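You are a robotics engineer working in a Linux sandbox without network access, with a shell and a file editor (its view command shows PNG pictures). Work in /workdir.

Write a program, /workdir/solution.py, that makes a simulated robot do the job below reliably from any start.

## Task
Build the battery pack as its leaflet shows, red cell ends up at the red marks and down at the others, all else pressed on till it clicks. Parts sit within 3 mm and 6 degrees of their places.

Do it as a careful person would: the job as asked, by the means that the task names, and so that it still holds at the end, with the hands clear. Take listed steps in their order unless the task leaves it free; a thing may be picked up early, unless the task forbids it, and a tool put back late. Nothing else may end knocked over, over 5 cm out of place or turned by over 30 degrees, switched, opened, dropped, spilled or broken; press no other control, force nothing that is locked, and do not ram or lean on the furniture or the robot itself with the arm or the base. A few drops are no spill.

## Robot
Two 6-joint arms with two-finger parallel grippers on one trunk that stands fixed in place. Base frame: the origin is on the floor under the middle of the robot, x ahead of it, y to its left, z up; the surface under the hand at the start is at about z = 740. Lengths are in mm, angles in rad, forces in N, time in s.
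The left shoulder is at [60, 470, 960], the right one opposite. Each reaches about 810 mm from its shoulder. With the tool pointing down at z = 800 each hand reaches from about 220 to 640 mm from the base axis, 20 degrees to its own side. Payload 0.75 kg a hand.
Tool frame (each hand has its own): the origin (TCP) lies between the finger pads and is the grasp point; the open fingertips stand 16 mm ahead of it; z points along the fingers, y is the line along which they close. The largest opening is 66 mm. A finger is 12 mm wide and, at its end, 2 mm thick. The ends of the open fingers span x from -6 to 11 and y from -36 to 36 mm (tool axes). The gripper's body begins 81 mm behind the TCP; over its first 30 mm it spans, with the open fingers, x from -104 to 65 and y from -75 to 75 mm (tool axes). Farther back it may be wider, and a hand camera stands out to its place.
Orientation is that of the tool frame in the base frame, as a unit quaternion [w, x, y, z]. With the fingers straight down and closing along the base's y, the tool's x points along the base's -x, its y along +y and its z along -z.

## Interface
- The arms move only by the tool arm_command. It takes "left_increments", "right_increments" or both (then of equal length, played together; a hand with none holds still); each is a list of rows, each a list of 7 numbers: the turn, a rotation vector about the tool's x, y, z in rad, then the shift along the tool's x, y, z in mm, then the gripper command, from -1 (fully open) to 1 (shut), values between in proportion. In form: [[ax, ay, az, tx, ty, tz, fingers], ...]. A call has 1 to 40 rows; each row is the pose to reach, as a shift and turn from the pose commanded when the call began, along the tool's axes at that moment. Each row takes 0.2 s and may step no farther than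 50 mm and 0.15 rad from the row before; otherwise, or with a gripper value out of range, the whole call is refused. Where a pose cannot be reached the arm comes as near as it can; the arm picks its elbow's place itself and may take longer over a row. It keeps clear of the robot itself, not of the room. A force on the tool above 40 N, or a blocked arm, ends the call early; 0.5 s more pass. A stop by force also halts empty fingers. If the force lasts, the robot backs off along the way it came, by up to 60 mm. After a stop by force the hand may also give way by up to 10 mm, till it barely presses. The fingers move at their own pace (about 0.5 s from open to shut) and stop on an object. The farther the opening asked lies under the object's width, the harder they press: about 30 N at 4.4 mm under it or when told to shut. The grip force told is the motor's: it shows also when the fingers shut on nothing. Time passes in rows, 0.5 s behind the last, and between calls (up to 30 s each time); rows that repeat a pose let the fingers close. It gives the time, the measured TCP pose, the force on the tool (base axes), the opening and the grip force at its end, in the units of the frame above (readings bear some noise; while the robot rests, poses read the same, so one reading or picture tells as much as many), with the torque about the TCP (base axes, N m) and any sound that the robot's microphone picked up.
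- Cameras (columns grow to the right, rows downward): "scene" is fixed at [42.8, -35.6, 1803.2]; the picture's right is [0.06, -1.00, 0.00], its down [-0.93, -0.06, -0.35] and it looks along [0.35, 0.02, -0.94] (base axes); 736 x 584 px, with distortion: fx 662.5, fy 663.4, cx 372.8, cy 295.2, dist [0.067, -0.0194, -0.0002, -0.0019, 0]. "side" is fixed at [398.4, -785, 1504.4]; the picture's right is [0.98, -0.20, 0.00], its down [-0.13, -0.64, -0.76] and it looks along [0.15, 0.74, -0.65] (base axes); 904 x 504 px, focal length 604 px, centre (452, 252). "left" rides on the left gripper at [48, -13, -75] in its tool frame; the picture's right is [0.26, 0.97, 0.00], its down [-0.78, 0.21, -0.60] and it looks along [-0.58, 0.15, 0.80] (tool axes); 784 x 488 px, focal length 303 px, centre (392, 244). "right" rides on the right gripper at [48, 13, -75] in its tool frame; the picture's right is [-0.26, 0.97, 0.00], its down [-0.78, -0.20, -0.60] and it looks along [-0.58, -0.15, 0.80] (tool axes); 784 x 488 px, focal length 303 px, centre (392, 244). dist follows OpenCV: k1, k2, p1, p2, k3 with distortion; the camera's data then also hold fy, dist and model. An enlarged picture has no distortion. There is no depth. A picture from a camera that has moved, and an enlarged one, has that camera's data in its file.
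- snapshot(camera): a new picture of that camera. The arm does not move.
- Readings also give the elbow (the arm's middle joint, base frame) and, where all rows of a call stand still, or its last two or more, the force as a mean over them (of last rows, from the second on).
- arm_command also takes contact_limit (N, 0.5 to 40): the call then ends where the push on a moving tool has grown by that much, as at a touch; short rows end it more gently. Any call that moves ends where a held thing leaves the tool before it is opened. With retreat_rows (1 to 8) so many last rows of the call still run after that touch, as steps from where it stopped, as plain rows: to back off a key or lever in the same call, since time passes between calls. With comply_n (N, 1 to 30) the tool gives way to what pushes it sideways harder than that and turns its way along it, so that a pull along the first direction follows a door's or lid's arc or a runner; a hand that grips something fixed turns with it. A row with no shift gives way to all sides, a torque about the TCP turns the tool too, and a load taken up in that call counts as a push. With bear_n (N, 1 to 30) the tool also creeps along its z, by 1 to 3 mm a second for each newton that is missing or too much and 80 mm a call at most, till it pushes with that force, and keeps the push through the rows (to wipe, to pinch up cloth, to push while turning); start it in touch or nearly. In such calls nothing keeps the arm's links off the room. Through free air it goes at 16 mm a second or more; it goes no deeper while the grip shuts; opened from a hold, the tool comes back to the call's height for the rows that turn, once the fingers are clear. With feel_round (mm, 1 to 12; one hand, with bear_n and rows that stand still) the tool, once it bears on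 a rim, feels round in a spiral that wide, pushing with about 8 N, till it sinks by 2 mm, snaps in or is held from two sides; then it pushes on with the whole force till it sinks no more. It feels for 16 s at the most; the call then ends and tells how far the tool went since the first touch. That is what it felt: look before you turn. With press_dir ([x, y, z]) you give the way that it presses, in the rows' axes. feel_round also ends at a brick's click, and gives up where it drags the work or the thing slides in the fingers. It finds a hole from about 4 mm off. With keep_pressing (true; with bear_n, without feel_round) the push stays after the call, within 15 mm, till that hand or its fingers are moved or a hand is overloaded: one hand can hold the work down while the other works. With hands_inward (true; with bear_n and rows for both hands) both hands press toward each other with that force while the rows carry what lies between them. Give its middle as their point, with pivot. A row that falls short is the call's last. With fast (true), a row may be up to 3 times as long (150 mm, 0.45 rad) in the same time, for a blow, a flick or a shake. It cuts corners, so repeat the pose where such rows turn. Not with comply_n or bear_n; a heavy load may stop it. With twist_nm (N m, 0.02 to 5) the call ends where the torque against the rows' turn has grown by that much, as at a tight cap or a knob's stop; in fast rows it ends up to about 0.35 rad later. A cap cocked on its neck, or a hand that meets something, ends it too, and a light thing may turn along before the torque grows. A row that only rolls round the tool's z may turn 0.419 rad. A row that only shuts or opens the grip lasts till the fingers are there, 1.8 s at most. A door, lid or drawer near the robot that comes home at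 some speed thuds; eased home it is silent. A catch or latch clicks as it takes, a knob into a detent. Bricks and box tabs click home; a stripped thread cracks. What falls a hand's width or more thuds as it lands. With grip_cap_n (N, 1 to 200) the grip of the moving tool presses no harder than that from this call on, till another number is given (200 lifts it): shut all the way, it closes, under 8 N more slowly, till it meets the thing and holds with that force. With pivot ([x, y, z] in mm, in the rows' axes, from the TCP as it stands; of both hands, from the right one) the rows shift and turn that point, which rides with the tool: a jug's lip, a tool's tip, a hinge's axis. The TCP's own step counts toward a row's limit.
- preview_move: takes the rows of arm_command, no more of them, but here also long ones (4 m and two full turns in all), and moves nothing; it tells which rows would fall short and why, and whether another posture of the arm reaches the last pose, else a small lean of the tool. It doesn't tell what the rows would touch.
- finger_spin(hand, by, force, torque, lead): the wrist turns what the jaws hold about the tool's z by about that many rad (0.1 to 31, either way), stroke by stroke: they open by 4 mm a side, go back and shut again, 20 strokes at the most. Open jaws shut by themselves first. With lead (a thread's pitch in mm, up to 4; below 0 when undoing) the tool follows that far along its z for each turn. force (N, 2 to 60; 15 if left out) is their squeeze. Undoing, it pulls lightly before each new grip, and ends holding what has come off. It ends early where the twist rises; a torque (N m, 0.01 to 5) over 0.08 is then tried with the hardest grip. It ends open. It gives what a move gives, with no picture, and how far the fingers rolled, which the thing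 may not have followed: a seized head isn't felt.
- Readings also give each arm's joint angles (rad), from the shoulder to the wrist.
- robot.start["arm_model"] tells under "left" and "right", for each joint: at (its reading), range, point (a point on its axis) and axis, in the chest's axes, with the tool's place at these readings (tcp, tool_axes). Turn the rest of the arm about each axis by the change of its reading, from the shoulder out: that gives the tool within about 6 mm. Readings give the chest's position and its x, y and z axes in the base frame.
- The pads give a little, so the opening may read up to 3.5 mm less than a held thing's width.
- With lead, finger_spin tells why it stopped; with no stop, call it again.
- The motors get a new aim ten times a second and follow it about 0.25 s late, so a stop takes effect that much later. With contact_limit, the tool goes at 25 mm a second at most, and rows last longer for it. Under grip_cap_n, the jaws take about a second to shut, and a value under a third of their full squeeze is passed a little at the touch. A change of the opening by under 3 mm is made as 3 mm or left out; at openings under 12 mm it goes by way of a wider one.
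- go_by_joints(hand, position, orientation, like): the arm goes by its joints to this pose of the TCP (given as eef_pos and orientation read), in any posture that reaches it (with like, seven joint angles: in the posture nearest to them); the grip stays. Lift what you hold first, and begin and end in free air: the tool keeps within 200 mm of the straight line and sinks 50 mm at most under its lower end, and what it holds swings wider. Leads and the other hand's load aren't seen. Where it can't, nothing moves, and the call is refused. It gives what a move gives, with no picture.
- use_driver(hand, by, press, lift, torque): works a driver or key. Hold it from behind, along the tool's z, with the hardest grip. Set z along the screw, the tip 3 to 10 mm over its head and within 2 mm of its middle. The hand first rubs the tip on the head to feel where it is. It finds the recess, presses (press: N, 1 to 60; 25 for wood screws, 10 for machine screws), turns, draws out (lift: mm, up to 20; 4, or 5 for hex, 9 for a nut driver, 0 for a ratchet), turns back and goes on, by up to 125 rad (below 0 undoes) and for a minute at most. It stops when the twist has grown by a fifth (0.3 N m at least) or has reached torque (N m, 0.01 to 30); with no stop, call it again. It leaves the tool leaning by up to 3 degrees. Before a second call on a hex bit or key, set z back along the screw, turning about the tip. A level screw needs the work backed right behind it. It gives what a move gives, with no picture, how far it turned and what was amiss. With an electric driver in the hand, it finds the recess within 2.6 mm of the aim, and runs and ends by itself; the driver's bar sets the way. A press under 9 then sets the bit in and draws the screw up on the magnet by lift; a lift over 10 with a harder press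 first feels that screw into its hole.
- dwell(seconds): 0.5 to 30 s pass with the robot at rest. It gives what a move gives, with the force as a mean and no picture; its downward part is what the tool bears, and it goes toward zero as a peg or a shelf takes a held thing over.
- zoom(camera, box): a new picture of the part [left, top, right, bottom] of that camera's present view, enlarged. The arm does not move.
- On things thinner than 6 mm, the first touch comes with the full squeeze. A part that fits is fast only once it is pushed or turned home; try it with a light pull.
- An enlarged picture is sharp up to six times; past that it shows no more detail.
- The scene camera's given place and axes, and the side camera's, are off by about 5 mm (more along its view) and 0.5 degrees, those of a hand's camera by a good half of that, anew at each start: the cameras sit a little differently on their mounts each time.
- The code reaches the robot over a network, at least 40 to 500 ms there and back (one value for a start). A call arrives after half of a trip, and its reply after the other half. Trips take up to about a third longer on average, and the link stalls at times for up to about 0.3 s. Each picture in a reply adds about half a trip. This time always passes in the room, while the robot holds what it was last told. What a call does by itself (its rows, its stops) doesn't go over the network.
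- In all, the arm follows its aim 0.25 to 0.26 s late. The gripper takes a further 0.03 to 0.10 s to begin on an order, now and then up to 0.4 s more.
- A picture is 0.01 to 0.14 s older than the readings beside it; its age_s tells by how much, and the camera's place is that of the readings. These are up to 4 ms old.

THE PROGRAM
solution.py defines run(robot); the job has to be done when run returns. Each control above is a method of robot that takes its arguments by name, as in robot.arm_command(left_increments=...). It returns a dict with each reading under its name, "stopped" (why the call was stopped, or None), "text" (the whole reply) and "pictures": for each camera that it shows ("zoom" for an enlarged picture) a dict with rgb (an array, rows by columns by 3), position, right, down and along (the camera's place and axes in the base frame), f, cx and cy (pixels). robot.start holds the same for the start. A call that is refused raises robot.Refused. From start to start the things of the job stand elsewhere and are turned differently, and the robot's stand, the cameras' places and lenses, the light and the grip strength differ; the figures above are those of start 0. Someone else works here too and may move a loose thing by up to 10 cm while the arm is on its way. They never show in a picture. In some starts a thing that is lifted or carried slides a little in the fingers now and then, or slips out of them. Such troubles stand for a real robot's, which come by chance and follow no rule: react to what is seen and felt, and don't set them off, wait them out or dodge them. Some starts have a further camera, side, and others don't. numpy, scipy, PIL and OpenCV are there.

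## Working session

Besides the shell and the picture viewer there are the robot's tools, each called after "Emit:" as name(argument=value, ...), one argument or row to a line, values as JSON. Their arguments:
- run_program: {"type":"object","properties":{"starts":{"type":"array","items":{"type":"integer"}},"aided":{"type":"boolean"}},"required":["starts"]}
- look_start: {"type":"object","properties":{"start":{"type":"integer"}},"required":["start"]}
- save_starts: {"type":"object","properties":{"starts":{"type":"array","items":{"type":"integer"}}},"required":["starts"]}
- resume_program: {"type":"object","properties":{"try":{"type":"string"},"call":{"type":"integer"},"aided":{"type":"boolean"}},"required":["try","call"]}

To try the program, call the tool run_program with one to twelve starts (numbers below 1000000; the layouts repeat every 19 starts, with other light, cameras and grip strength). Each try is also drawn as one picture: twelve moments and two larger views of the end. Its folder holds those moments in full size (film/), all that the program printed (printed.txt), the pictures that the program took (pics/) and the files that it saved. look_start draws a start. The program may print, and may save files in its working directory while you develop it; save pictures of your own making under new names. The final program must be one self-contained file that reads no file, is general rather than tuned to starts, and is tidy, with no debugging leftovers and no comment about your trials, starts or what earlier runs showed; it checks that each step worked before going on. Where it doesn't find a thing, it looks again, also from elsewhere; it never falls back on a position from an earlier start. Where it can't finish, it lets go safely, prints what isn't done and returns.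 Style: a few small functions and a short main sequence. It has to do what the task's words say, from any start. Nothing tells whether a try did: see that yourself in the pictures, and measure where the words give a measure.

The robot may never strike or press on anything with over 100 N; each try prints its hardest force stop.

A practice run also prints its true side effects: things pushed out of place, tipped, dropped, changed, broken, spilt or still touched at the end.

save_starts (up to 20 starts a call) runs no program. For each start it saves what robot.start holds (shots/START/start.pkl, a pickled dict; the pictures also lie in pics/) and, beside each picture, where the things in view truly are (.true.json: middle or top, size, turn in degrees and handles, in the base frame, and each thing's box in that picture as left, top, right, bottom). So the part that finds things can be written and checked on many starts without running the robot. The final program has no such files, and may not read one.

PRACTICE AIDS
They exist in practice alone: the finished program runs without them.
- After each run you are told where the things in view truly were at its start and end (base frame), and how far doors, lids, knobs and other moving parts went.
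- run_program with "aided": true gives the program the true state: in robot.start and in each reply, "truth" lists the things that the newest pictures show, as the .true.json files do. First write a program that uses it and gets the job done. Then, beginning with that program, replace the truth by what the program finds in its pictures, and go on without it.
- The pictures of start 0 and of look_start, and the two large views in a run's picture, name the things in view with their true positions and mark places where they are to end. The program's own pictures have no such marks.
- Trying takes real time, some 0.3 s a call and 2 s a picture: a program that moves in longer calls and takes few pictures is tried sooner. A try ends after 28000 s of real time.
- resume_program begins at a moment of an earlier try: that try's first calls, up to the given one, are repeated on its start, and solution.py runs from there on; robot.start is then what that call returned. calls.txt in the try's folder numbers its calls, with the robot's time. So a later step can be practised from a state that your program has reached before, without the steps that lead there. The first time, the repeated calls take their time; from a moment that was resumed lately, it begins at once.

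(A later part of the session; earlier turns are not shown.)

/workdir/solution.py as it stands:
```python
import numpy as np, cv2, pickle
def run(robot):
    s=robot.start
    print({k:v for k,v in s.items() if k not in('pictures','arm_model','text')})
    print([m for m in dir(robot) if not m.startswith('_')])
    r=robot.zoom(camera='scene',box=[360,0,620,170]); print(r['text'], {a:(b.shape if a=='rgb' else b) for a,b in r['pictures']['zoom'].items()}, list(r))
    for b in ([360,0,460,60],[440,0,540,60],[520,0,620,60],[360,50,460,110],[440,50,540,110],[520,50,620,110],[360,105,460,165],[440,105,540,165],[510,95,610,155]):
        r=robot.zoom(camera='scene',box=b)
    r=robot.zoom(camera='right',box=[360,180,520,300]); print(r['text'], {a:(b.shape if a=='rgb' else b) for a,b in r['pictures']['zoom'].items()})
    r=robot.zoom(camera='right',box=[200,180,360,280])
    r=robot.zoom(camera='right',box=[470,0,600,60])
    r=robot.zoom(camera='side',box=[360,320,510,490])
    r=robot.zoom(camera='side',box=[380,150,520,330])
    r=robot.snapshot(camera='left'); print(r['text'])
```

View /workdir/v/a.png

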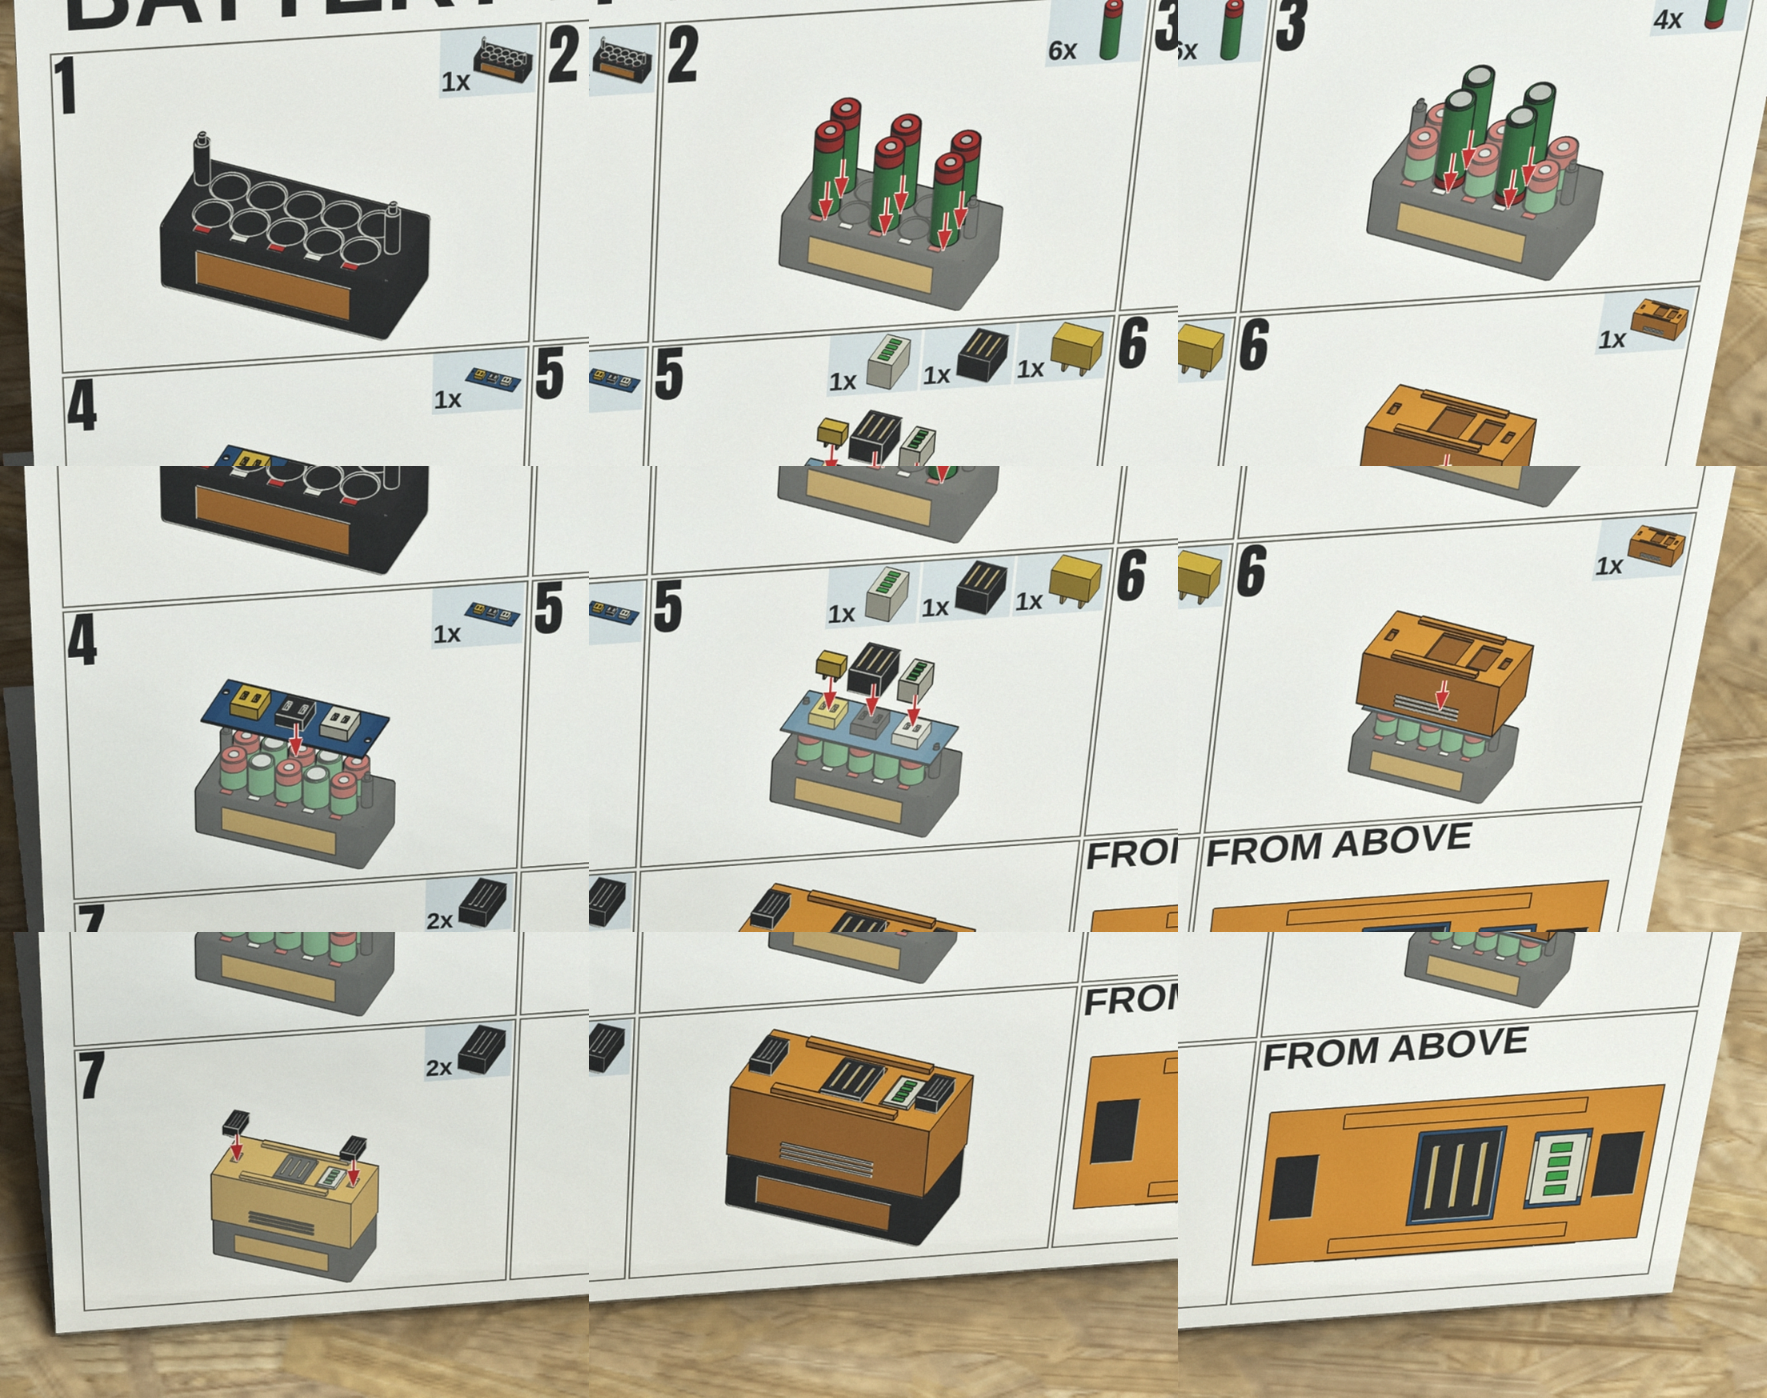

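View /workdir/v/b.png

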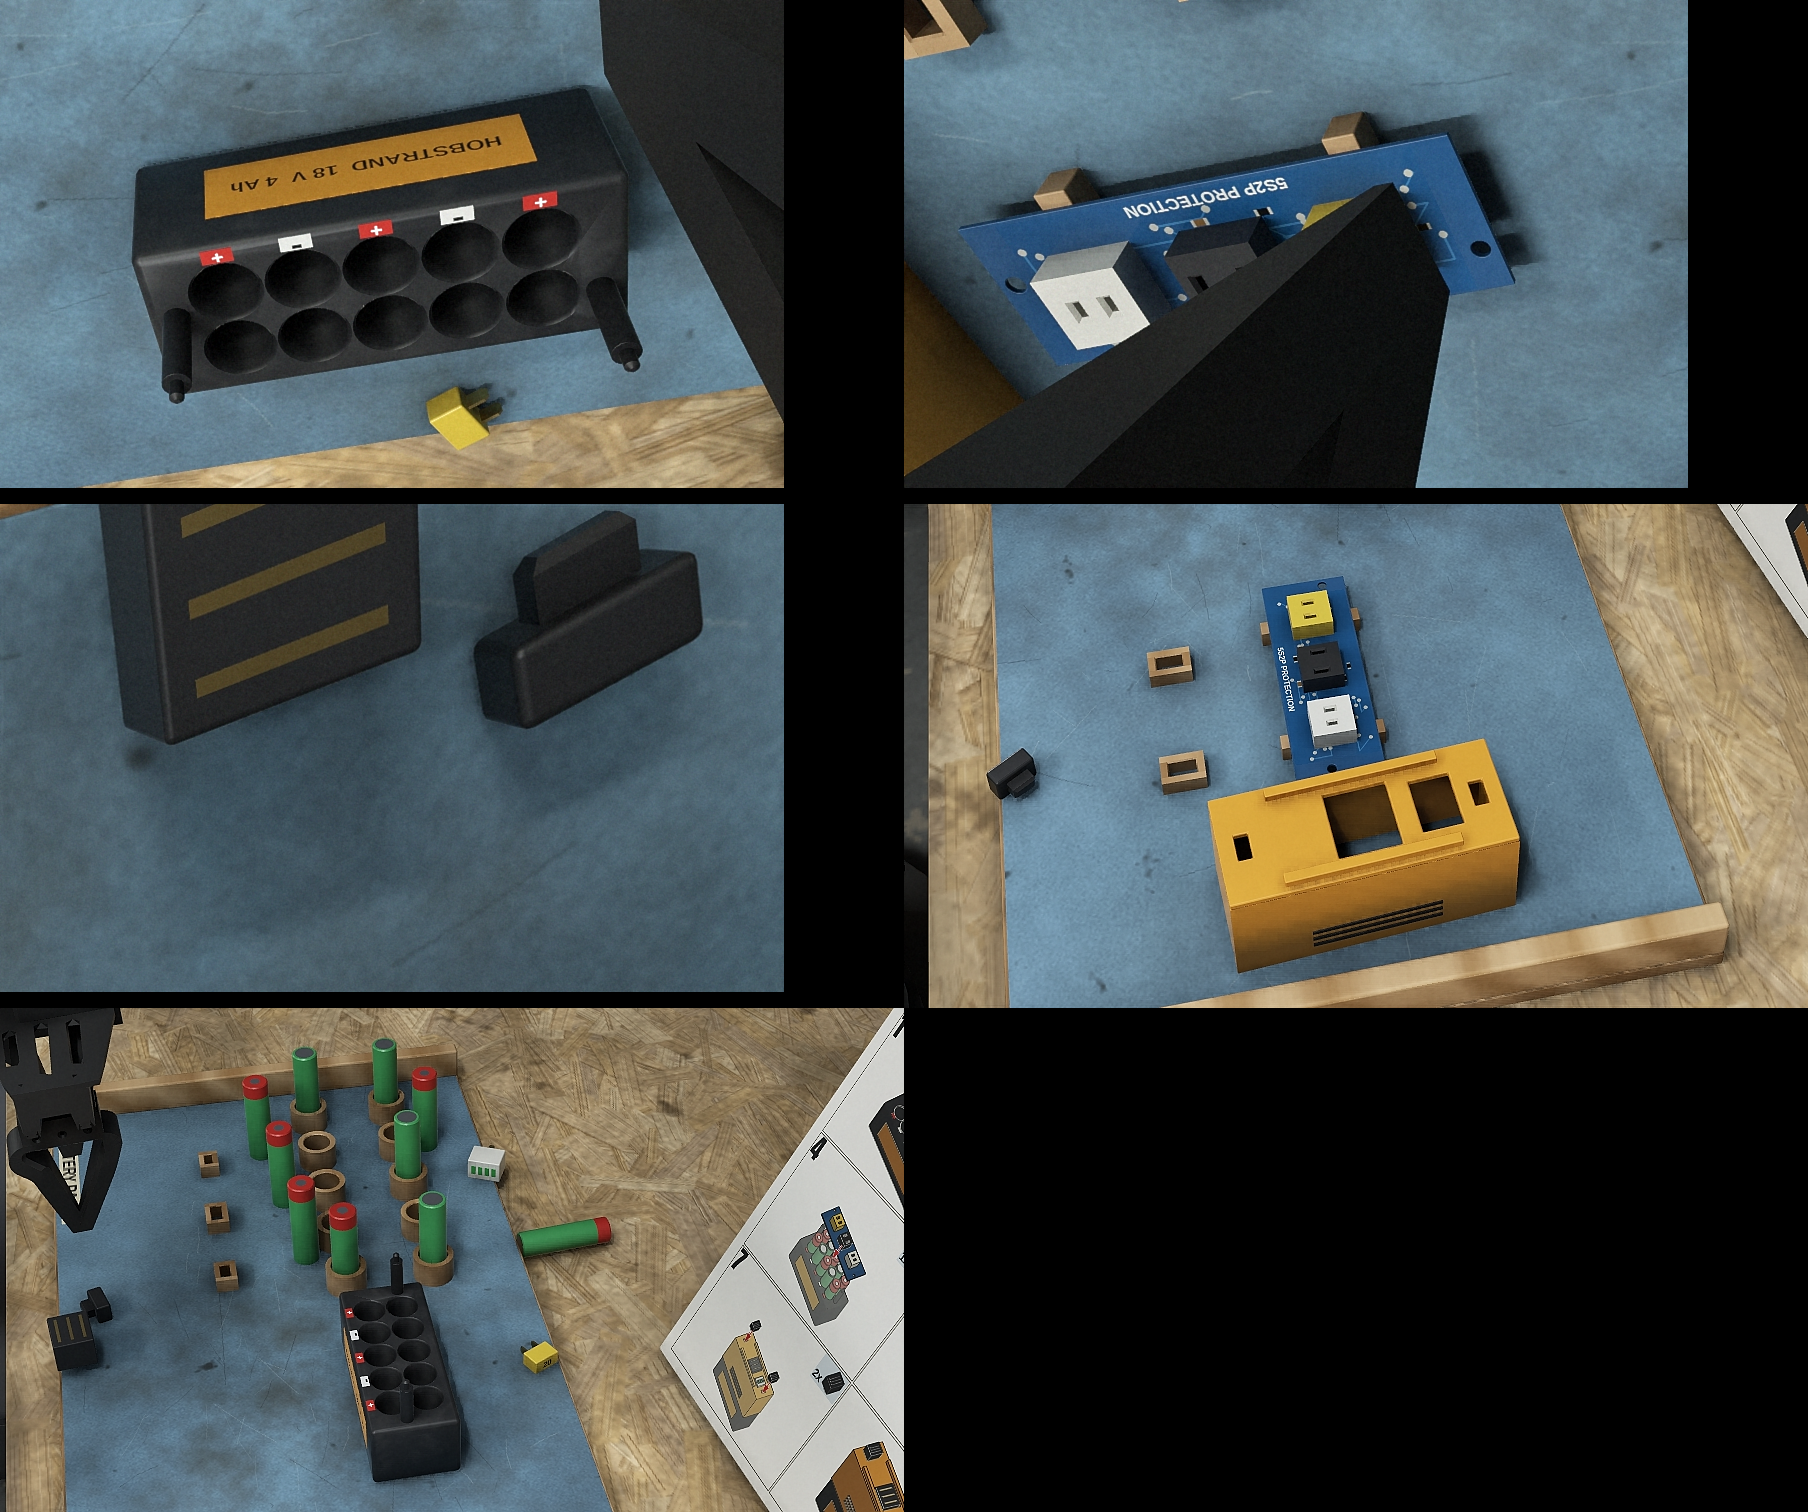

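```bash
cd /workdir; cat > dev/e1.py <<'E'
import sys,json,pickle,numpy as np,cv2
from scipy.spatial.transform import Rotation as Ro
from scipy.optimize import least_squares
def camR(p): return np.array([p['right'],p['down'],p['along']]).T
p=json.load(open('runs/002_start0/pics/015_zoom.json'));print(p)
def ray(p,u,v,z):
    d=camR(p)@np.array([(u-p['cx'])/p['f'],(v-p['cy'])/p['f'],1]);c=np.array(p['position']);return c+d*(z-c[2])/d[2]
print(ray(p,372,1480-1008,751),ray(p,460,1470-1008,751),ray(p,370,1310-1008,790),ray(p,404,1306-1008,790),ray(p,428,1401-1008,790), ray(p,432,1198-1008,816))
for i in range(19):
    s=pickle.load(open(f'shots/{i}/start.pkl','rb'))
    for c in('left','right','side'):
        p=s['pictures'][c];T=json.load(open(f'shots/{i}/pics/000_{c}.true.json'))['things']
        T=[t for t in T if t['box'][0]>2 and t['box'][1]>2 and t['box'][2]<780 and t['box'][3]<484 and 'lid' not in t['name'] and 'board' not in t['name']]
        if len(T)<6: continue
        X=np.array([t['centre'] for t in T]);U=np.array([[(t['box'][0]+t['box'][2])/2,(t['box'][1]+t['box'][3])/2] for t in T])
        R=camR(p);c0=np.array(p['position'])
        def f(x):
            Y=(X-c0-x[3:])@(Ro.from_rotvec(x[:3]).as_matrix()@R)
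            return np.r_[(Y[:,:2]/Y[:,2:]*p['f']+[p['cx'],p['cy']]-U).ravel(),x[3:]/15]
        r=least_squares(f,np.zeros(6),loss='cauchy',f_scale=1.5,x_scale=[.01]*3+[5]*3)
        print(i,c,len(T),np.degrees(r.x[:3]).round(1),r.x[3:].round(1),np.median(abs(r.fun)).round(1))
E
python3 dev/e1.py
```

```text
{'position': [398.4, -785.0, 1504.4], 'right': [0.9798, -0.1998, 0.0], 'down': [-0.1308, -0.6414, -0.756], 'along': [0.1511, 0.7407, -0.6546], 'f': 1691.5, 'cx': 457.6, 'cy': 285.6, 'age_s': 0.044}
[487.33082634 -90.59259761 751.        ] [541.02819256 -93.14339248 751.        ] [505.3442771   18.87003025 790.        ] [527.2818187   18.34228667 790.        ] [526.1592074  -69.71547149 790.        ] [560.03193409  92.52664801 816.        ]Traceback (most recent call last):
  File "/workdir/dev/e1.py", line 13, in <module>
    T=[t for t in T if t['box'][0]>2 and t['box'][1]>2 and t['box'][2]<780 and t['box'][3]<484 and 'lid' not in t['name'] and 'board' not in t['name']]
                       ~^^^^^^^
KeyError: 'box'
```

```bash
cd /workdir; sed -i "s/T=\[t for t in T if t\['box'\]/T=[t for t in T if 'box' in t and t['box']/" dev/e1.py; python3 dev/e1.py | tail -n +3
```

```text
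0 left 9 [-2.2  3.1  1. ] [ 2.1 19.4 -3. ] 0.5
0 side 14 [-0.4 -0.2 -0. ] [-6.9  8.5 -0.5] 0.5
1 left 9 [-0.3  1.4  0.6] [ 3.2 10.4 -8.2] 0.5
1 right 6 [-1.5  1.6 -2.9] [7.3 2.4 0.3] 0.4
1 side 10 [-0.8  0.1  0.3] [-2.4 19.7 -2. ] 0.4
2 left 7 [ 0.5 -6.  -4. ] [-37.8  -4.   -9.6] 0.4
2 side 14 [-1.4  0.3  0.2] [ 0.8 19.9 -8.8] 0.5
3 left 11 [ 0.5 -0.4  1.5] [-4.3  3.7 -7.8] 0.5
3 side 14 [-0.1  0.2  0.2] [ 3.1  0.9 -2.9] 0.6
4 left 11 [-0.8  2.5 -1.1] [ 8.5  3.7 -6.7] 0.4
4 side 14 [-0.7  0.4  0.1] [ 10.6  14.7 -11. ] 0.4
5 left 11 [-2.8 -1.7  0.8] [-14.2  12.6 -13.8] 0.7
5 right 8 [-0.9  4.3  0.8] [ 27.8 -19.7  12.1] 1.3
5 side 14 [-0.4  0.9 -0.2] [18.6 10.1 -1.1] 0.6
6 left 10 [-1.2 -1.1 -0.6] [ -4.7  14.5 -14.3] 0.4
6 right 9 [ 4.2 -0.3  2.8] [-11.9  -4.    1.4] 0.4
6 side 14 [-0.9 -0.6  0.1] [-3.1 12.1  0.7] 0.5
7 left 8 [-1.5  1.4 -2.3] [  6.   10.8 -14.8] 0.4
7 right 7 [ 0.9  2.6 -1.5] [-0.1 10.5  2.9] 0.3
7 side 14 [ 0.2  0.2 -0.1] [-2.8 -1.5  1.3] 0.3
8 left 11 [ 1.6 -2.2  2.1] [ 0.7  3.  -8.6] 0.6
8 right 6 [ 3.  11.  -0.4] [ 49.3 -13.2  12.7] 0.8
8 side 13 [-0.1  0.5 -0. ] [7.2 3.2 2.2] 0.4
9 left 8 [-1.5  4.  -3. ] [25.8 -0.2 -2.6] 0.7
9 side 14 [-0.3 -0.4  0. ] [-1.7  4.3  0.3] 0.4
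10 left 11 [-0.4 -2.8 -1.4] [-13.    6.4 -11.5] 0.7
10 side 13 [-0.   0.   0.2] [ 0.4 11.8  4.4] 0.4
11 left 11 [ 2.8 -4.4  1.6] [ -9.2   4.4 -16.8] 0.5
11 side 14 [-0.8 -0.2  0.1] [-1.9 12.1 -6.4] 0.3
12 left 8 [-1.3 -0.2  3.6] [-6.5  4.  -9.5] 0.3
12 right 6 [5.2 5.2 1.6] [ 29.5 -29.   -0.7] 0.4
12 side 14 [-1.6 -1.  -0.2] [-9.5 14.7 -2.6] 0.4
13 right 7 [0.1 3.6 3.8] [ 21.6 -10.8  10.6] 0.7
13 side 14 [-0.2  1.1  0. ] [11.6  5.3  1.2] 0.4
14 left 11 [-5.   5.1  4.6] [ 6.5  2.  17.7] 1.1
14 right 8 [2.3 3.8 0.4] [18.3 -0.9  8.9] 1.2
14 side 14 [-0.4  0.2 -0.3] [-0.9 13.3  4.8] 0.4
15 left 9 [ 3.   0.3 -1.1] [ -8.4 -11.7   6. ] 0.7
15 side 14 [-0.2  0.1  0.2] [-0.2  8.1  5.1] 0.4
16 left 12 [-1.7  1.3  0.1] [ 6.5  4.9 -5. ] 0.5
16 side 14 [ 0.   0.9 -0.3] [11.5 -0.5 -9.9] 0.4
17 left 11 [-3.3  2.9 -1.2] [ 8.   4.3 -5.6] 0.3
17 side 14 [-0.1  3.7  0.6] [56.2  4.5  6.1] 0.4
18 side 14 [-0.5  0.6 -0. ] [-1.3  9.6  7.7] 0.6
```

```bash
cd /workdir; cat > dev/kin.py <<'E'
import numpy as np, cv2, pickle, time
from scipy.spatial.transform import Rotation as Ro
def rot(v): return cv2.Rodrigues(np.asarray(v,float))[0]
def rotvec(R): return Ro.from_matrix(R).as_rotvec()
def pose(R=np.eye(3),p=(0,0,0)):
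    T=np.eye(4);T[:3,:3]=R;T[:3,3]=p;return T
def inv(T): return pose(T[:3,:3].T,-T[:3,:3].T@T[:3,3])
def Rx(a): return rot([a,0,0])
def Ry(a): return rot([0,a,0])
def Rz(a): return rot([0,0,a])
SIDE={'left':1,'right':-1}
R0=np.array([[0,0,1],[0,1,0],[-1,0,0.]])
def fk(h,q):
    s=-SIDE[h]
    A=Rz(s*q[0]);B=A@Ry(q[1]);C=B@Ry(q[2]-np.pi/2)
    R=C@Rx(s*q[3])@Ry(q[4])@Rx(s*q[5])
    p=np.array([60,470*SIDE[h],960])+B@[60,0,300]+C@[300,0,0]+R@[199.7,0,0]
    return pose(R@R0,p)
def ik(h,T):
    s=-SIDE[h]
    w=T[:3,3]-199.7*T[:3,2]-[60,470*SIDE[h],960];d=np.linalg.norm(w)
    if d>604: return None
    L=np.hypot(60,300);r=np.hypot(w[0],w[1]);e=np.arctan2(w[2],r)
    a=np.arccos((L*L+d*d-9e4)/(2*L*d));b=np.arccos((9e4+d*d-L*L)/(600*d))
    q0=np.arctan2(w[1],w[0]);q1=np.pi/2-e-a-np.arctan2(60,300);p=b-e
    M=(Rz(q0)@Ry(p)).T@T[:3,:3]@R0.T
    q4=np.arccos(M[0,0]);q3=np.arctan2(M[1,0],-M[2,0]);q5=np.arctan2(M[0,1],M[0,2])
    return np.array([s*q0,q1,p-q1+np.pi/2,s*q3,q4,s*q5])
def read(r,h):
    w,x,y,z=r[h+'_orientation'];return pose(Ro.from_quat([x,y,z,w]).as_matrix(),r[h+'_eef_pos'])
def joints(r,h): return np.delete(r[h+'_joint angles'],2)
def tool(p,head,tilt,roll=0):
    """tool leaning towards heading by tilt; roll 0 = camera on the lower side"""
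    return pose(Rz(np.radians(head))@Ry(np.radians(90-tilt))@R0@Rz(np.radians(roll)),p)
class Rb:
    def __init__(s,robot):
        s.robot=robot;s.r=robot.start;s.cmd={h:read(s.r,h) for h in SIDE};s.g={h:-1 for h in SIDE};s.log=[]
    def call(s,name,**k):
        t=time.time();r=getattr(s.robot,name)(**k)
        if 't' in r: s.r=r
        s.log.append(dict(name=name,args=k,wall=time.time()-t,cmd={h:s.cmd[h].copy() for h in SIDE},r={a:b for a,b in r.items() if a!='pictures'},pics=list(r.get('pictures',{}))))
        return r
    def rows(s,h,Ts,g=None,**k):
        if g is not None: s.g[h]=g
        for i in range(0,len(Ts),40):
            I=inv(s.cmd[h]);rows=[[*rotvec((I@T)[:3,:3]),*(I@T)[:3,3],s.g[h]] for T in Ts[i:i+40]]
            s.cmd[h]=Ts[i:i+40][-1]
            r=s.call('arm_command',**{h+'_increments':[[float(x) for x in w] for w in rows]},**k)
        return r
    def line(s,h,T,step=40,hold=0,**k):
        A=s.cmd[h];v=rotvec(A[:3,:3].T@T[:3,:3]);n=int(max(np.linalg.norm(v)/.13,np.linalg.norm(T[:3,3]-A[:3,3])/step))+1
        return s.rows(h,[pose(A[:3,:3]@rot(v*t),A[:3,3]+t*(T[:3,3]-A[:3,3])) for t in np.arange(1,n+1)/n]+[T]*hold,**k)
    def jline(s,h,T,**k):
        a=ik(h,s.cmd[h]);b=ik(h,T);n=1
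        while 1:
            Ts=[fk(h,a+(b-a)*t) for t in np.arange(n+1)/n];Ts[0]=s.cmd[h]
            if all(np.linalg.norm((inv(A)@B)[:3,3])<45 and np.linalg.norm(rotvec((inv(A)@B)[:3,:3]))<.14 for A,B in zip(Ts,Ts[1:])): break
            n+=1
        return s.rows(h,Ts[1:],**k)
    def err(s,h):
        T=read(s.r,h);C=s.cmd[h];q=ik(h,C)
        return 'dp %s dr %s dq %s F %s'%((T[:3,3]-C[:3,3]).round(1),np.degrees(rotvec(T[:3,:3]@C[:3,:3].T)).round(1),np.degrees(joints(s.r,h)-q).round(2),s.r[h+'_ft_force'])
    def save(s): pickle.dump(s.log,open('log.pkl','wb'))
np.set_printoptions(suppress=True,linewidth=200)
E
cat > dev/x1.py <<'E'
def run(robot):
    import os
    print(os.getcwd(),os.cpu_count())
    b=Rb(robot)
    for h in SIDE: print(fk(h,joints(b.r,h))[:3,3],b.r[h+'_eef_pos'],ik(h,read(b.r,h)),joints(b.r,h))
    r=b.jline('left',tool([330,480,1000],0,0));print(r['text'],list(r),list(r['pictures']),b.log[-1]['wall'])
    h='right'
    r=b.jline(h,tool([516,-30,900],45,30));print(b.err(h),b.log[-1]['wall'],r['t'])
    r=b.call('dwell',seconds=1);print(b.err(h),b.log[-1]['wall'],r['t'])
    for d in [(1,0,0)]*6+[(-1,0,0)]*6+[(0,0,2)]*6+[(0,0,-2)]*6:
        T=b.cmd[h].copy();T[:3,3]+=d
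        r=b.line(h,T);print(d,read(r,h)[:3,3],b.err(h),round(b.log[-1]['wall'],2),r['t'])
    r=b.call('snapshot',camera='right');print(b.log[-1]['wall'])
    r=b.call('zoom',camera='right',box=[300,200,430,281]);print(b.log[-1]['wall'])
    r=b.call('zoom',camera='scene',box=[300,200,430,281]);print(b.log[-1]['wall'])
    T=tool([450,-100,950],45,30);x,y,z,w=Ro.from_matrix(T[:3,:3]).as_quat();b.cmd[h]=T
    r=b.call('go_by_joints',hand=h,position=list(T[:3,3]),orientation=[w,x,y,z]);print(r['text'],b.err(h),b.log[-1]['wall'])
    r=b.line(h,T);print(b.err(h))
    print(b.call('preview_move',right_increments=[[0,0,0,0,0,300,-1]])['text'])
    b.save()
E
cat dev/kin.py dev/x1.py > solution.py
```

```text
(no output)
```

Emit:
run_program(
  starts=[0],
)

```text
start 0: the program ran to its end; ended at 28 s after 33 calls; force stops 0; side effects: none; picture: runs/003_start0/film.png
truly, at the start (base frame, mm): battery cell middle [578.0, 238.0, 783.0], turned -18.0 degrees; battery cell middle [556.0, 90.0, 783.0], turned -90.0 degrees; battery cell middle [473.0, 125.0, 783.0], turned 41.0 degrees; battery cell middle [496.0, 282.0, 783.0], turned -90.0 degrees; battery cell middle [654.0, 113.0, 749.0], turned -85.0 degrees; battery cell middle [466.0, 191.0, 783.0], turned 149.0 degrees; battery cell middle [556.0, 186.0, 783.0], turned -90.0 degrees; battery cell middle [496.0, 90.0, 783.0], turned -90.0 degrees; battery cell middle [556.0, 282.0, 783.0], turned -90.0 degrees; battery cell middle [456.0, 252.0, 783.0], turned -130.0 degrees; protection board middle [466.0, -220.0, 767.0], turned -90.0 degrees; blade fuse middle [605.0, -8.0, 756.0], turned 27.0 degrees; terminal block middle [313.0, 50.0, 765.0], turned 7.0 degrees; charge gauge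 middle [618.0, 199.0, 759.0], turned -11.0 degrees; battery lid middle [467.0, -336.0, 781.0], turned 4.0 degrees; release button middle [327.0, 94.0, 758.0], turned -164.0 degrees
truly, at the end (base frame, mm): battery cell middle [578.0, 238.0, 783.0], turned -18.0 degrees; battery cell middle [556.0, 90.0, 783.0], turned -90.0 degrees; battery cell middle [473.0, 125.0, 783.0], turned 41.0 degrees; battery cell middle [496.0, 282.0, 783.0], turned -90.0 degrees; battery cell middle [654.0, 113.0, 749.0], turned -85.0 degrees; battery cell middle [466.0, 191.0, 783.0], turned 149.0 degrees; battery cell middle [556.0, 186.0, 783.0], turned -90.0 degrees; battery cell middle [496.0, 90.0, 783.0], turned -90.0 degrees; battery cell middle [556.0, 282.0, 783.0], turned -90.0 degrees; battery cell middle [456.0, 252.0, 783.0], turned -130.0 degrees; protection board middle [466.0, -220.0, 767.0], turned -90.0 degrees; blade fuse middle [605.0, -8.0, 756.0], turned 27.0 degrees; terminal block middle [313.0, 50.0, 765.0], turned 7.0 degrees; charge gauge middle [618.0, 199.0, 759.0], turned -11.0 degrees; battery lid middle [467.0, -336.0, 781.0], turned 4.0 degrees; release button middle [327.0, 94.0, 758.0], turned -164.0 degrees
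) [515.8 -31.8 896.4] dp [ -0.2  -1.8 -11.6] dr [-0.8  1.  -0. ] dq [-0.18  1.09 -0.12  0.26  0.28 -0.27] F [-2.9, -2.1, -4.1] 0.53 18.5
(0, 0, 2) [515.4 -32.2 896.4] dp [ -0.6  -2.2 -13.6] dr [-0.8  1.1 -0. ] dq [-0.18  1.2  -0.04  0.26  0.2  -0.28] F [0.7, -0.1, -4.7] 0.51 19.3
(0, 0, 2) [515.  -32.5 896.2] dp [ -1.   -2.5 -15.8] dr [-0.9  1.2  0. ] dq [-0.18  1.3   0.16  0.27  0.07 -0.29] F [1.8, 2.3, -4.6] 0.52 20.1
(0, 0, -2) [515.  -32.5 896.6] dp [ -1.   -2.5 -13.4] dr [-0.9  1.2  0. ] dq [-0.18  1.14 -0.04  0.26  0.38 -0.28] F [7.7, 6.7, -2.1] 0.53 20.9
(0, 0, -2) [515.4 -32.  897.3] dp [ -0.6  -2.  -10.7] dr [-0.7  1.  -0. ] dq [-0.18  1.04 -0.23  0.26  0.39 -0.27] F [9.2, 7.1, -1.2] 0.47 21.7
(0, 0, -2) [515.9 -31.5 897.8] dp [-0.1 -1.5 -8.2] dr [-0.6  0.8 -0. ] dq [-0.18  0.93 -0.31  0.26  0.52 -0.27] F [7.6, 6.3, -1.3] 0.43 22.5
(0, 0, -2) [516.4 -30.9 898.3] dp [ 0.4 -0.9 -5.7] dr [-0.4  0.6  0. ] dq [-0.18  0.82 -0.5   0.25  0.42 -0.26] F [8.1, 8.0, 0.0] 0.63 23.3
(0, 0, -2) [516.6 -30.6 898.2] dp [ 0.6 -0.6 -3.8] dr [-0.3  0.4 -0. ] dq [-0.07  0.7  -0.57  0.25  0.49 -0.26] F [6.2, 5.7, 0.5] 0.45 24.1
(0, 0, -2) [516.3 -30.7 897. ] dp [ 0.3 -0.7 -3. ] dr [-0.2  0.3  0. ] dq [-0.07  0.47 -0.35  0.24  0.39 -0.25] F [6.2, 6.2, 0.9] 0.45 24.9
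0.5801646709442139
0.39819812774658203
0.5470426082611084
t: 26.8
left_eef_pos: [329.9, 479.3, 996.6]
left_orientation: [-0.005, 0.001, 1.0, -0.006]
left_ft_force: [3.2, -0.7, 0.5]
left_moment: [0.03, 0.06, -0.03]
left_width: 66.0
left_gripper_force: 0.0
left_joint angles: [-0.042, -0.262, 0.0, 2.063, 0.01, 1.351, -0.047]
left_elbow: [40.0, 468.8, 1265.1]
right_eef_pos: [447.7, -99.5, 931.8]
right_orientation: [0.221, -0.373, 0.896, 0.094]
right_ft_force: [7.9, 7.1, -1.3]
right_moment: [-0.12, 0.23, -0.01]
right_width: 66.0
right_gripper_force: 0.1
right_joint angles: [0.756, 0.37, 0.0, 1.574, 0.028, 0.712, -0.049]
right_elbow: [178.8, -358.2, 1218.2]
chest position: [0.0, 0.1, 959.9]
chest axes: [[1.0, 0.0, 0.0], [0.0, 1.0, 0.0], [0.0, 0.0, 1.0]] dp [ -2.3   0.5 -18.2] dr [-1.4  1.7  0.3] dq [ 0.17  2.03 -0.26  0.18  0.39 -0.12] F [7.9, 7.1, -1.3] 0.8546779155731201
dp [ -2.7   0.  -18.3] dr [-1.4  1.7  0.3] dq [ 0.17  1.91 -0.03  0.18  0.39 -0.12] F [9.0, 8.5, -1.2]
right hand would fall short: row 1 (row 1: joint 2 at its end (1 is at the shoulder); short by 23.0 mm and 0.0 rad; no clear posture reaches the last pose from here; it does with the tool turned by [0.192, -0.192, 0.0] rad about the base axes)
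```

```bash
cd /workdir; d=$(ls -d runs/* | tail -1); cat $d/printed.txt; ls $d $d/pics | head -30
```

```text
/workdir/runs/003_start0 2
[ 337.69665746  245.89635988 1084.35488736] [337.5, 245.9, 1084.2] [0.67931982 0.00067261 1.49029212 0.00003317 1.66343393 0.67532268] [0.679 0.003 1.487 0.    1.667 0.675]
[347.49216306 -54.25537554 976.8349499 ] [347.7, -54.8, 976.3] [0.96430656 0.55175731 1.04589121 0.00134558 1.55950624 0.96028091] [0.965 0.553 1.042 0.002 1.562 0.96 ]
t: 2.0
left_eef_pos: [331.4, 479.2, 997.5]
left_orientation: [-0.006, 0.001, 1.0, -0.005]
left_ft_force: [5.6, -0.6, 1.1]
left_moment: [0.07, 0.22, -0.06]
left_width: 66.0
left_gripper_force: 0.0
left_joint angles: [-0.04, -0.255, 0.0, 2.054, 0.01, 1.356, -0.045]
left_elbow: [41.9, 468.8, 1265.0]
right_eef_pos: [347.7, -54.9, 976.2]
right_orientation: [-0.005, -0.002, 1.0, -0.007]
right_ft_force: [2.5, 1.7, 1.3]
right_moment: [-0.1, 0.18, -0.01]
right_width: 66.0
right_gripper_force: 0.0
right_joint angles: [0.965, 0.553, 0.0, 1.044, 0.002, 1.562, 0.96]
right_elbow: [179.0, -298.9, 1184.0]
left joints allow a turn about the tool's z of: [2.967, -2.967]
chest position: [0.0, 0.1, 959.9]
chest axes: [[1.0, 0.0, 0.0], [0.0, 1.0, 0.0], [0.0, 0.0, 1.0]] ['stopped', 'text', 't', 'left_eef_pos', 'left_orientation', 'left_ft_force', 'left_moment', 'left_width', 'left_gripper_force', 'left_joint angles', 'left_elbow', 'right_eef_pos', 'right_orientation', 'right_ft_force', 'right_moment', 'right_width', 'right_gripper_force', 'right_joint angles', 'right_elbow', "left joints allow a turn about the tool's z of", 'chest position', 'chest axes', 'pictures'] [] 1.569443941116333
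dp [-0.6  1.   8.7] dr [ 0.4 -0.3 -0. ] dq [ 0.1  -0.56 -0.47  0.07  0.62  0.15] F [1.0, -0.2, 3.6] 1.5319995880126953 4.0
dp [-0.2  1.2  7.2] dr [ 0.4 -0.3  0. ] dq [ 0.1  -0.44 -0.47  0.07  0.39  0.04] F [-2.9, -2.8, 1.0] 1.0238232612609863 5.6
(1, 0, 0) [515.7 -28.6 906.2] dp [-1.3  1.4  6.2] dr [ 0.3 -0.3  0.1] dq [ 0.18 -0.5  -0.16  0.02  0.25  0.13] F [-2.2, -2.1, 1.5] 0.85 6.4
(1, 0, 0) [515.3 -28.6 903.6] dp [-2.7  1.4  3.6] dr [ 0.1 -0.1  0.2] dq [ 0.25 -0.38  0.15 -0.03  0.22  0.06] F [-10.2, -8.4, -0.8] 0.54 7.2
(1, 0, 0) [516.1 -28.8 902.8] dp [-2.9  1.2  2.8] dr [ 0.1 -0.1  0.2] dq [ 0.21 -0.44  0.35 -0.02  0.07  0.15] F [-10.2, -8.2, -0.7] 0.52 8.0
(1, 0, 0) [517.9 -29.1 903.3] dp [-2.1  0.9  3.3] dr [ 0.1 -0.1  0.2] dq [ 0.23 -0.43  0.21  0.05  0.1   0.02] F [-10.6, -9.4, -1.0] 0.52 8.8
(1, 0, 0) [518.2 -29.5 902.5] dp [-2.8  0.5  2.5] dr [0.1 0.  0.2] dq [ 0.19 -0.49  0.41 -0.    0.07 -0.  ] F [-9.2, -9.2, -1.0] 0.55 9.6
(1, 0, 0) [519.7 -28.7 902.9] dp [-2.3  1.3  2.9] dr [0.1 0.  0.1] dq [ 0.26 -0.26  0.04 -0.05  0.15  0.04] F [-9.8, -9.8, -0.9] 0.54 10.4
(-1, 0, 0) [519.8 -28.7 902.9] dp [-1.2  1.3  2.9] dr [0.1 0.  0.1] dq [ 0.07 -0.09 -0.28  0.11  0.3  -0.06] F [-2.7, -3.0, 0.1] 0.55 11.2
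(-1, 0, 0) [519.8 -28.8 902.8] dp [-0.2  1.2  2.8] dr [0.1 0.  0.1] dq [-0.    0.08 -0.6   0.16  0.45 -0.15] F [2.7, 2.9, 1.7] 0.76 12.0
(-1, 0, 0) [519.2 -29.6 900.6] dp [0.2 0.4 0.6] dr [0.  0.1 0.2] dq [-0.08  0.25 -0.51  0.21  0.59 -0.25] F [5.0, 5.0, 2.4] 0.48 12.8
(-1, 0, 0) [519.1 -29.7 900.4] dp [1.1 0.3 0.4] dr [-0.   0.2  0.2] dq [-0.15  0.42 -0.82  0.26  0.62 -0.34] F [4.6, 3.9, 1.4] 0.49 13.6
(-1, 0, 0) [518.6 -30.3 898.7] dp [ 1.6 -0.3 -1.3] dr [-0.2  0.3  0. ] dq [-0.22  0.59 -0.85  0.19  0.65 -0.27] F [6.6, 4.7, 1.1] 0.58 14.5
(-1, 0, 0) [517.2 -30.4 896.8] dp [ 1.2 -0.4 -3.2] dr [-0.2  0.5  0. ] dq [-0.18  0.64 -0.75  0.24  0.62 -0.25] F [7.6, 6.3, 0.4] 0.49 15.3
(0, 0, 2) [517.  -30.5 896.6] dp [ 1.  -0.5 -5.4] dr [-0.2  0.5  0. ] dq [-0.18  0.76 -0.57  0.25  0.32 -0.26] F [7.9, 7.1, 0.6] 0.47 16.1
(0, 0, 2) [517.  -30.5 896.6] dp [ 1.  -0.5 -7.4] dr [-0.2  0.5  0. ] dq [-0.18  0.87 -0.39  0.25  0.02 -0.26] F [2.8, 2.6, -1.8] 0.49 16.9
(0, 0, 2) [516.3 -31.4 896.1] dp [ 0.3 -1.4 -9.9] dr [-0.4  0.7  0. ] dq [-0.18  0.98 -0.2   0.26  0.12 -0.27] F [1.9, 1.5, -3.0] 0.74 17.7
(0, 0, 2) [515.8 -31.8 896.4] dp [ -0.2  -1.8 -11.6] dr [-0.8  1.  -0. ] dq [-0.18  1.09 -0.12  0.26  0.28 -0.27] F [-2.9, -2.1, -4.1] 0.53 18.5
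(0, 0, 2) [515.4 -32.2 896.4] dp [ -0.6  -2.2 -13.6] dr [-0.8  1.1 -0. ] dq [-0.18  1.2  -0.04  0.26  0.2  -0.28] F [0.7, -0.1, -4.7] 0.51 19.3
(0, 0, 2) [515.  -32.5 896.2] dp [ -1.   -2.5 -15.8] dr [-0.9  1.2  0. ] dq [-0.18  1.3   0.16  0.27  0.07 -0.29] F [1.8, 2.3, -4.6] 0.52 20.1
(0, 0, -2) [515.  -32.5 896.6] dp [ -1.   -2.5 -13.4] dr [-0.9  1.2  0. ] dq [-0.18  1.14 -0.04  0.26  0.38 -0.28] F [7.7, 6.7, -2.1] 0.53 20.9
(0, 0, -2) [515.4 -32.  897.3] dp [ -0.6  -2.  -10.7] dr [-0.7  1.  -0. ] dq [-0.18  1.04 -0.23  0.26  0.39 -0.27] F [9.2, 7.1, -1.2] 0.47 21.7
(0, 0, -2) [515.9 -31.5 897.8] dp [-0.1 -1.5 -8.2] dr [-0.6  0.8 -0. ] dq [-0.18  0.93 -0.31  0.26  0.52 -0.27] F [7.6, 6.3, -1.3] 0.43 22.5
(0, 0, -2) [516.4 -30.9 898.3] dp [ 0.4 -0.9 -5.7] dr [-0.4  0.6  0. ] dq [-0.18  0.82 -0.5   0.25  0.42 -0.26] F [8.1, 8.0, 0.0] 0.63 23.3
(0, 0, -2) [516.6 -30.6 898.2] dp [ 0.6 -0.6 -3.8] dr [-0.3  0.4 -0. ] dq [-0.07  0.7  -0.57  0.25  0.49 -0.26] F [6.2, 5.7, 0.5] 0.45 24.1
(0, 0, -2) [516.3 -30.7 897. ] dp [ 0.3 -0.7 -3. ] dr [-0.2  0.3  0. ] dq [-0.07  0.47 -0.35  0.24  0.39 -0.25] F [6.2, 6.2, 0.9] 0.45 24.9
0.5801646709442139
0.39819812774658203
0.5470426082611084
t: 26.8
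left_eef_pos: [329.9, 479.3, 996.6]
left_orientation: [-0.005, 0.001, 1.0, -0.006]
left_ft_force: [3.2, -0.7, 0.5]
left_moment: [0.03, 0.06, -0.03]
left_width: 66.0
left_gripper_force: 0.0
left_joint angles: [-0.042, -0.262, 0.0, 2.063, 0.01, 1.351, -0.047]
left_elbow: [40.0, 468.8, 1265.1]
right_eef_pos: [447.7, -99.5, 931.8]
right_orientation: [0.221, -0.373, 0.896, 0.094]
right_ft_force: [7.9, 7.1, -1.3]
right_moment: [-0.12, 0.23, -0.01]
right_width: 66.0
right_gripper_force: 0.1
right_joint angles: [0.756, 0.37, 0.0, 1.574, 0.028, 0.712, -0.049]
right_elbow: [178.8, -358.2, 1218.2]
chest position: [0.0, 0.1, 959.9]
chest axes: [[1.0, 0.0, 0.0], [0.0, 1.0, 0.0], [0.0, 0.0, 1.0]] dp [ -2.3   0.5 -18.2] dr [-1.4  1.7  0.3] dq [ 0.17  2.03 -0.26  0.18  0.39 -0.12] F [7.9, 7.1, -1.3] 0.8546779155731201
dp [ -2.7   0.  -18.3] dr [-1.4  1.7  0.3] dq [ 0.17  1.91 -0.03  0.18  0.39 -0.12] F [9.0, 8.5, -1.2]
right hand would fall short: row 1 (row 1: joint 2 at its end (1 is at the shoulder); short by 23.0 mm and 0.0 rad; no clear posture reaches the last pose from here; it does with the tool turned by [0.192, -0.192, 0.0] rad about the base axes)
runs/003_start0:
calls.txt
film
film.png
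log.pkl
pics
printed.txt
solution.py

runs/003_start0/pics:
000_left.json
000_left.png
000_right.json
000_right.png
000_scene.json
000_scene.png
000_side.json
000_side.png
032_right.json
032_right.png
033_zoom.json
033_zoom.png
034_zoom.json
034_zoom.png
```

```bash
cd /workdir; cat >> dev/kin.py <<'E'
def camT(p): 
    R=np.array([p['right'],p['down'],p['along']],float).T;u,_,v=np.linalg.svd(R);return pose(u@v,p['position'])
def handcam(h):
    s=SIDE[h];p=np.array([48,-13*s,-75.]);z=np.array([-.58,.15*s,.80]);z/=np.linalg.norm(z);x=np.array([.26*s,.97,0]);x-=z*(x@z);x/=np.linalg.norm(x)
    return pose(np.c_[x,np.cross(z,x),z],p)
def aim(h,X,head,tilt,roll,dist):
    T=tool([0,0,0],head,tilt,roll);C=T@handcam(h);T[:3,3]=np.array(X)-dist*C[:3,2]-C[:3,3];return T
def zoomat(b,h,X,half):
    Y=(inv(read(b.r,h)@handcam(h))@[*X,1])[:3];u,v=Y[:2]/Y[2]*303.3+[392,244];w=max(half/Y[2]*303.3,41)
    return b.call('zoom',camera=h,box=[int(max(u-w*1.6,0)),int(max(v-w,0)),int(min(u+w*1.6,784)),int(min(v+w,488))])
def settle(b,h,T):
    b.jline(h,T);q=ik(h,T);A=np.radians([.3,1.6,.8,.4,.5,.3]);q=q-np.radians([0,.7,0,0,0,0])
    b.rows(h,[fk(h,q+A*k) for k in (1,1,-.9,-.9,.8,.8,-.7,-.7,.6,.6,0,0)])
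E
cat > dev/x2.py <<'E'
def run(robot):
    b=Rb(robot)
    b.jline('left',tool([330,480,1000],0,0));b.jline('right',tool([330,-480,1000],0,0))
    b.call('snapshot',camera='scene');b.call('snapshot',camera='side')
    for x in range(150,600,150):
        for y in (150,270): b.call('zoom',camera='scene',box=[x,y,x+160,y+127])
    def views(h,X,half,vs):
        for head,tilt,roll,dist in vs:
            T=aim(h,X,head,tilt,roll,dist);q=ik(h,T)
            if q is None or abs(q[5])>3 or abs(q[3])>3 or q[4]>2.1 or q[1]>1.15 or T[2,3]<850: print('skip',X,head,tilt,roll,q,T[:3,3]);continue
            U=b.cmd[h].copy();U[2,3]=max(U[2,3],930)
            if ik(h,U) is not None: b.jline(h,U)
            U=T.copy();U[2,3]=max(U[2,3],930)
            if ik(h,U) is not None: b.jline(h,U)
            settle(b,h,T);b.call('snapshot',camera=h);zoomat(b,h,X,half);print(len(b.log),X,head,tilt,roll,b.err(h))
    views('right',(466,-220,767),60,[(45,0,0,215),(0,0,0,215),(90,0,0,215),(0,30,170,200),(90,30,180,200),(90,0,90,215),(45,15,-90,215)])
    views('right',(467,-336,790),70,[(0,0,0,215),(90,0,0,215),(-70,0,0,215),(50,30,180,200),(20,10,120,215)])
    views('right',(516,-30,790),60,[(45,10,0,200),(0,10,0,200),(90,10,0,200),(0,35,-170,190),(90,35,170,190),(45,35,90,200),(45,35,-90,200),(0,45,-170,170)])
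    views('right',(320,70,760),45,[(45,15,0,215),(0,15,0,215),(90,15,0,215),(80,35,170,190),(60,25,90,215),(60,25,-90,215)])
    views('right',(605,-8,756),25,[(0,45,-170,200),(60,50,170,200),(45,40,90,215)])
    b.jline('right',tool([330,-480,1000],0,0))
    views('left',(618,199,759),25,[(0,10,0,230),(-60,10,0,230),(0,30,180,200),(-70,30,180,200),(-30,25,90,230),(-30,25,-90,230)])
    views('left',(400,190,760),60,[(0,0,0,215),(-90,0,0,215),(-80,30,180,200)])
    views('left',(320,70,760),45,[(-45,0,0,215),(-100,0,0,215),(-100,30,180,200)])
    views('left',(516,-30,790),60,[(-45,20,0,220),(0,45,170,190),(-90,45,-170,190)])
    b.jline('left',tool([330,480,1000],0,0))
    b.save()
E
cat dev/kin.py dev/x2.py > solution.py
```

```text
(no output)
```

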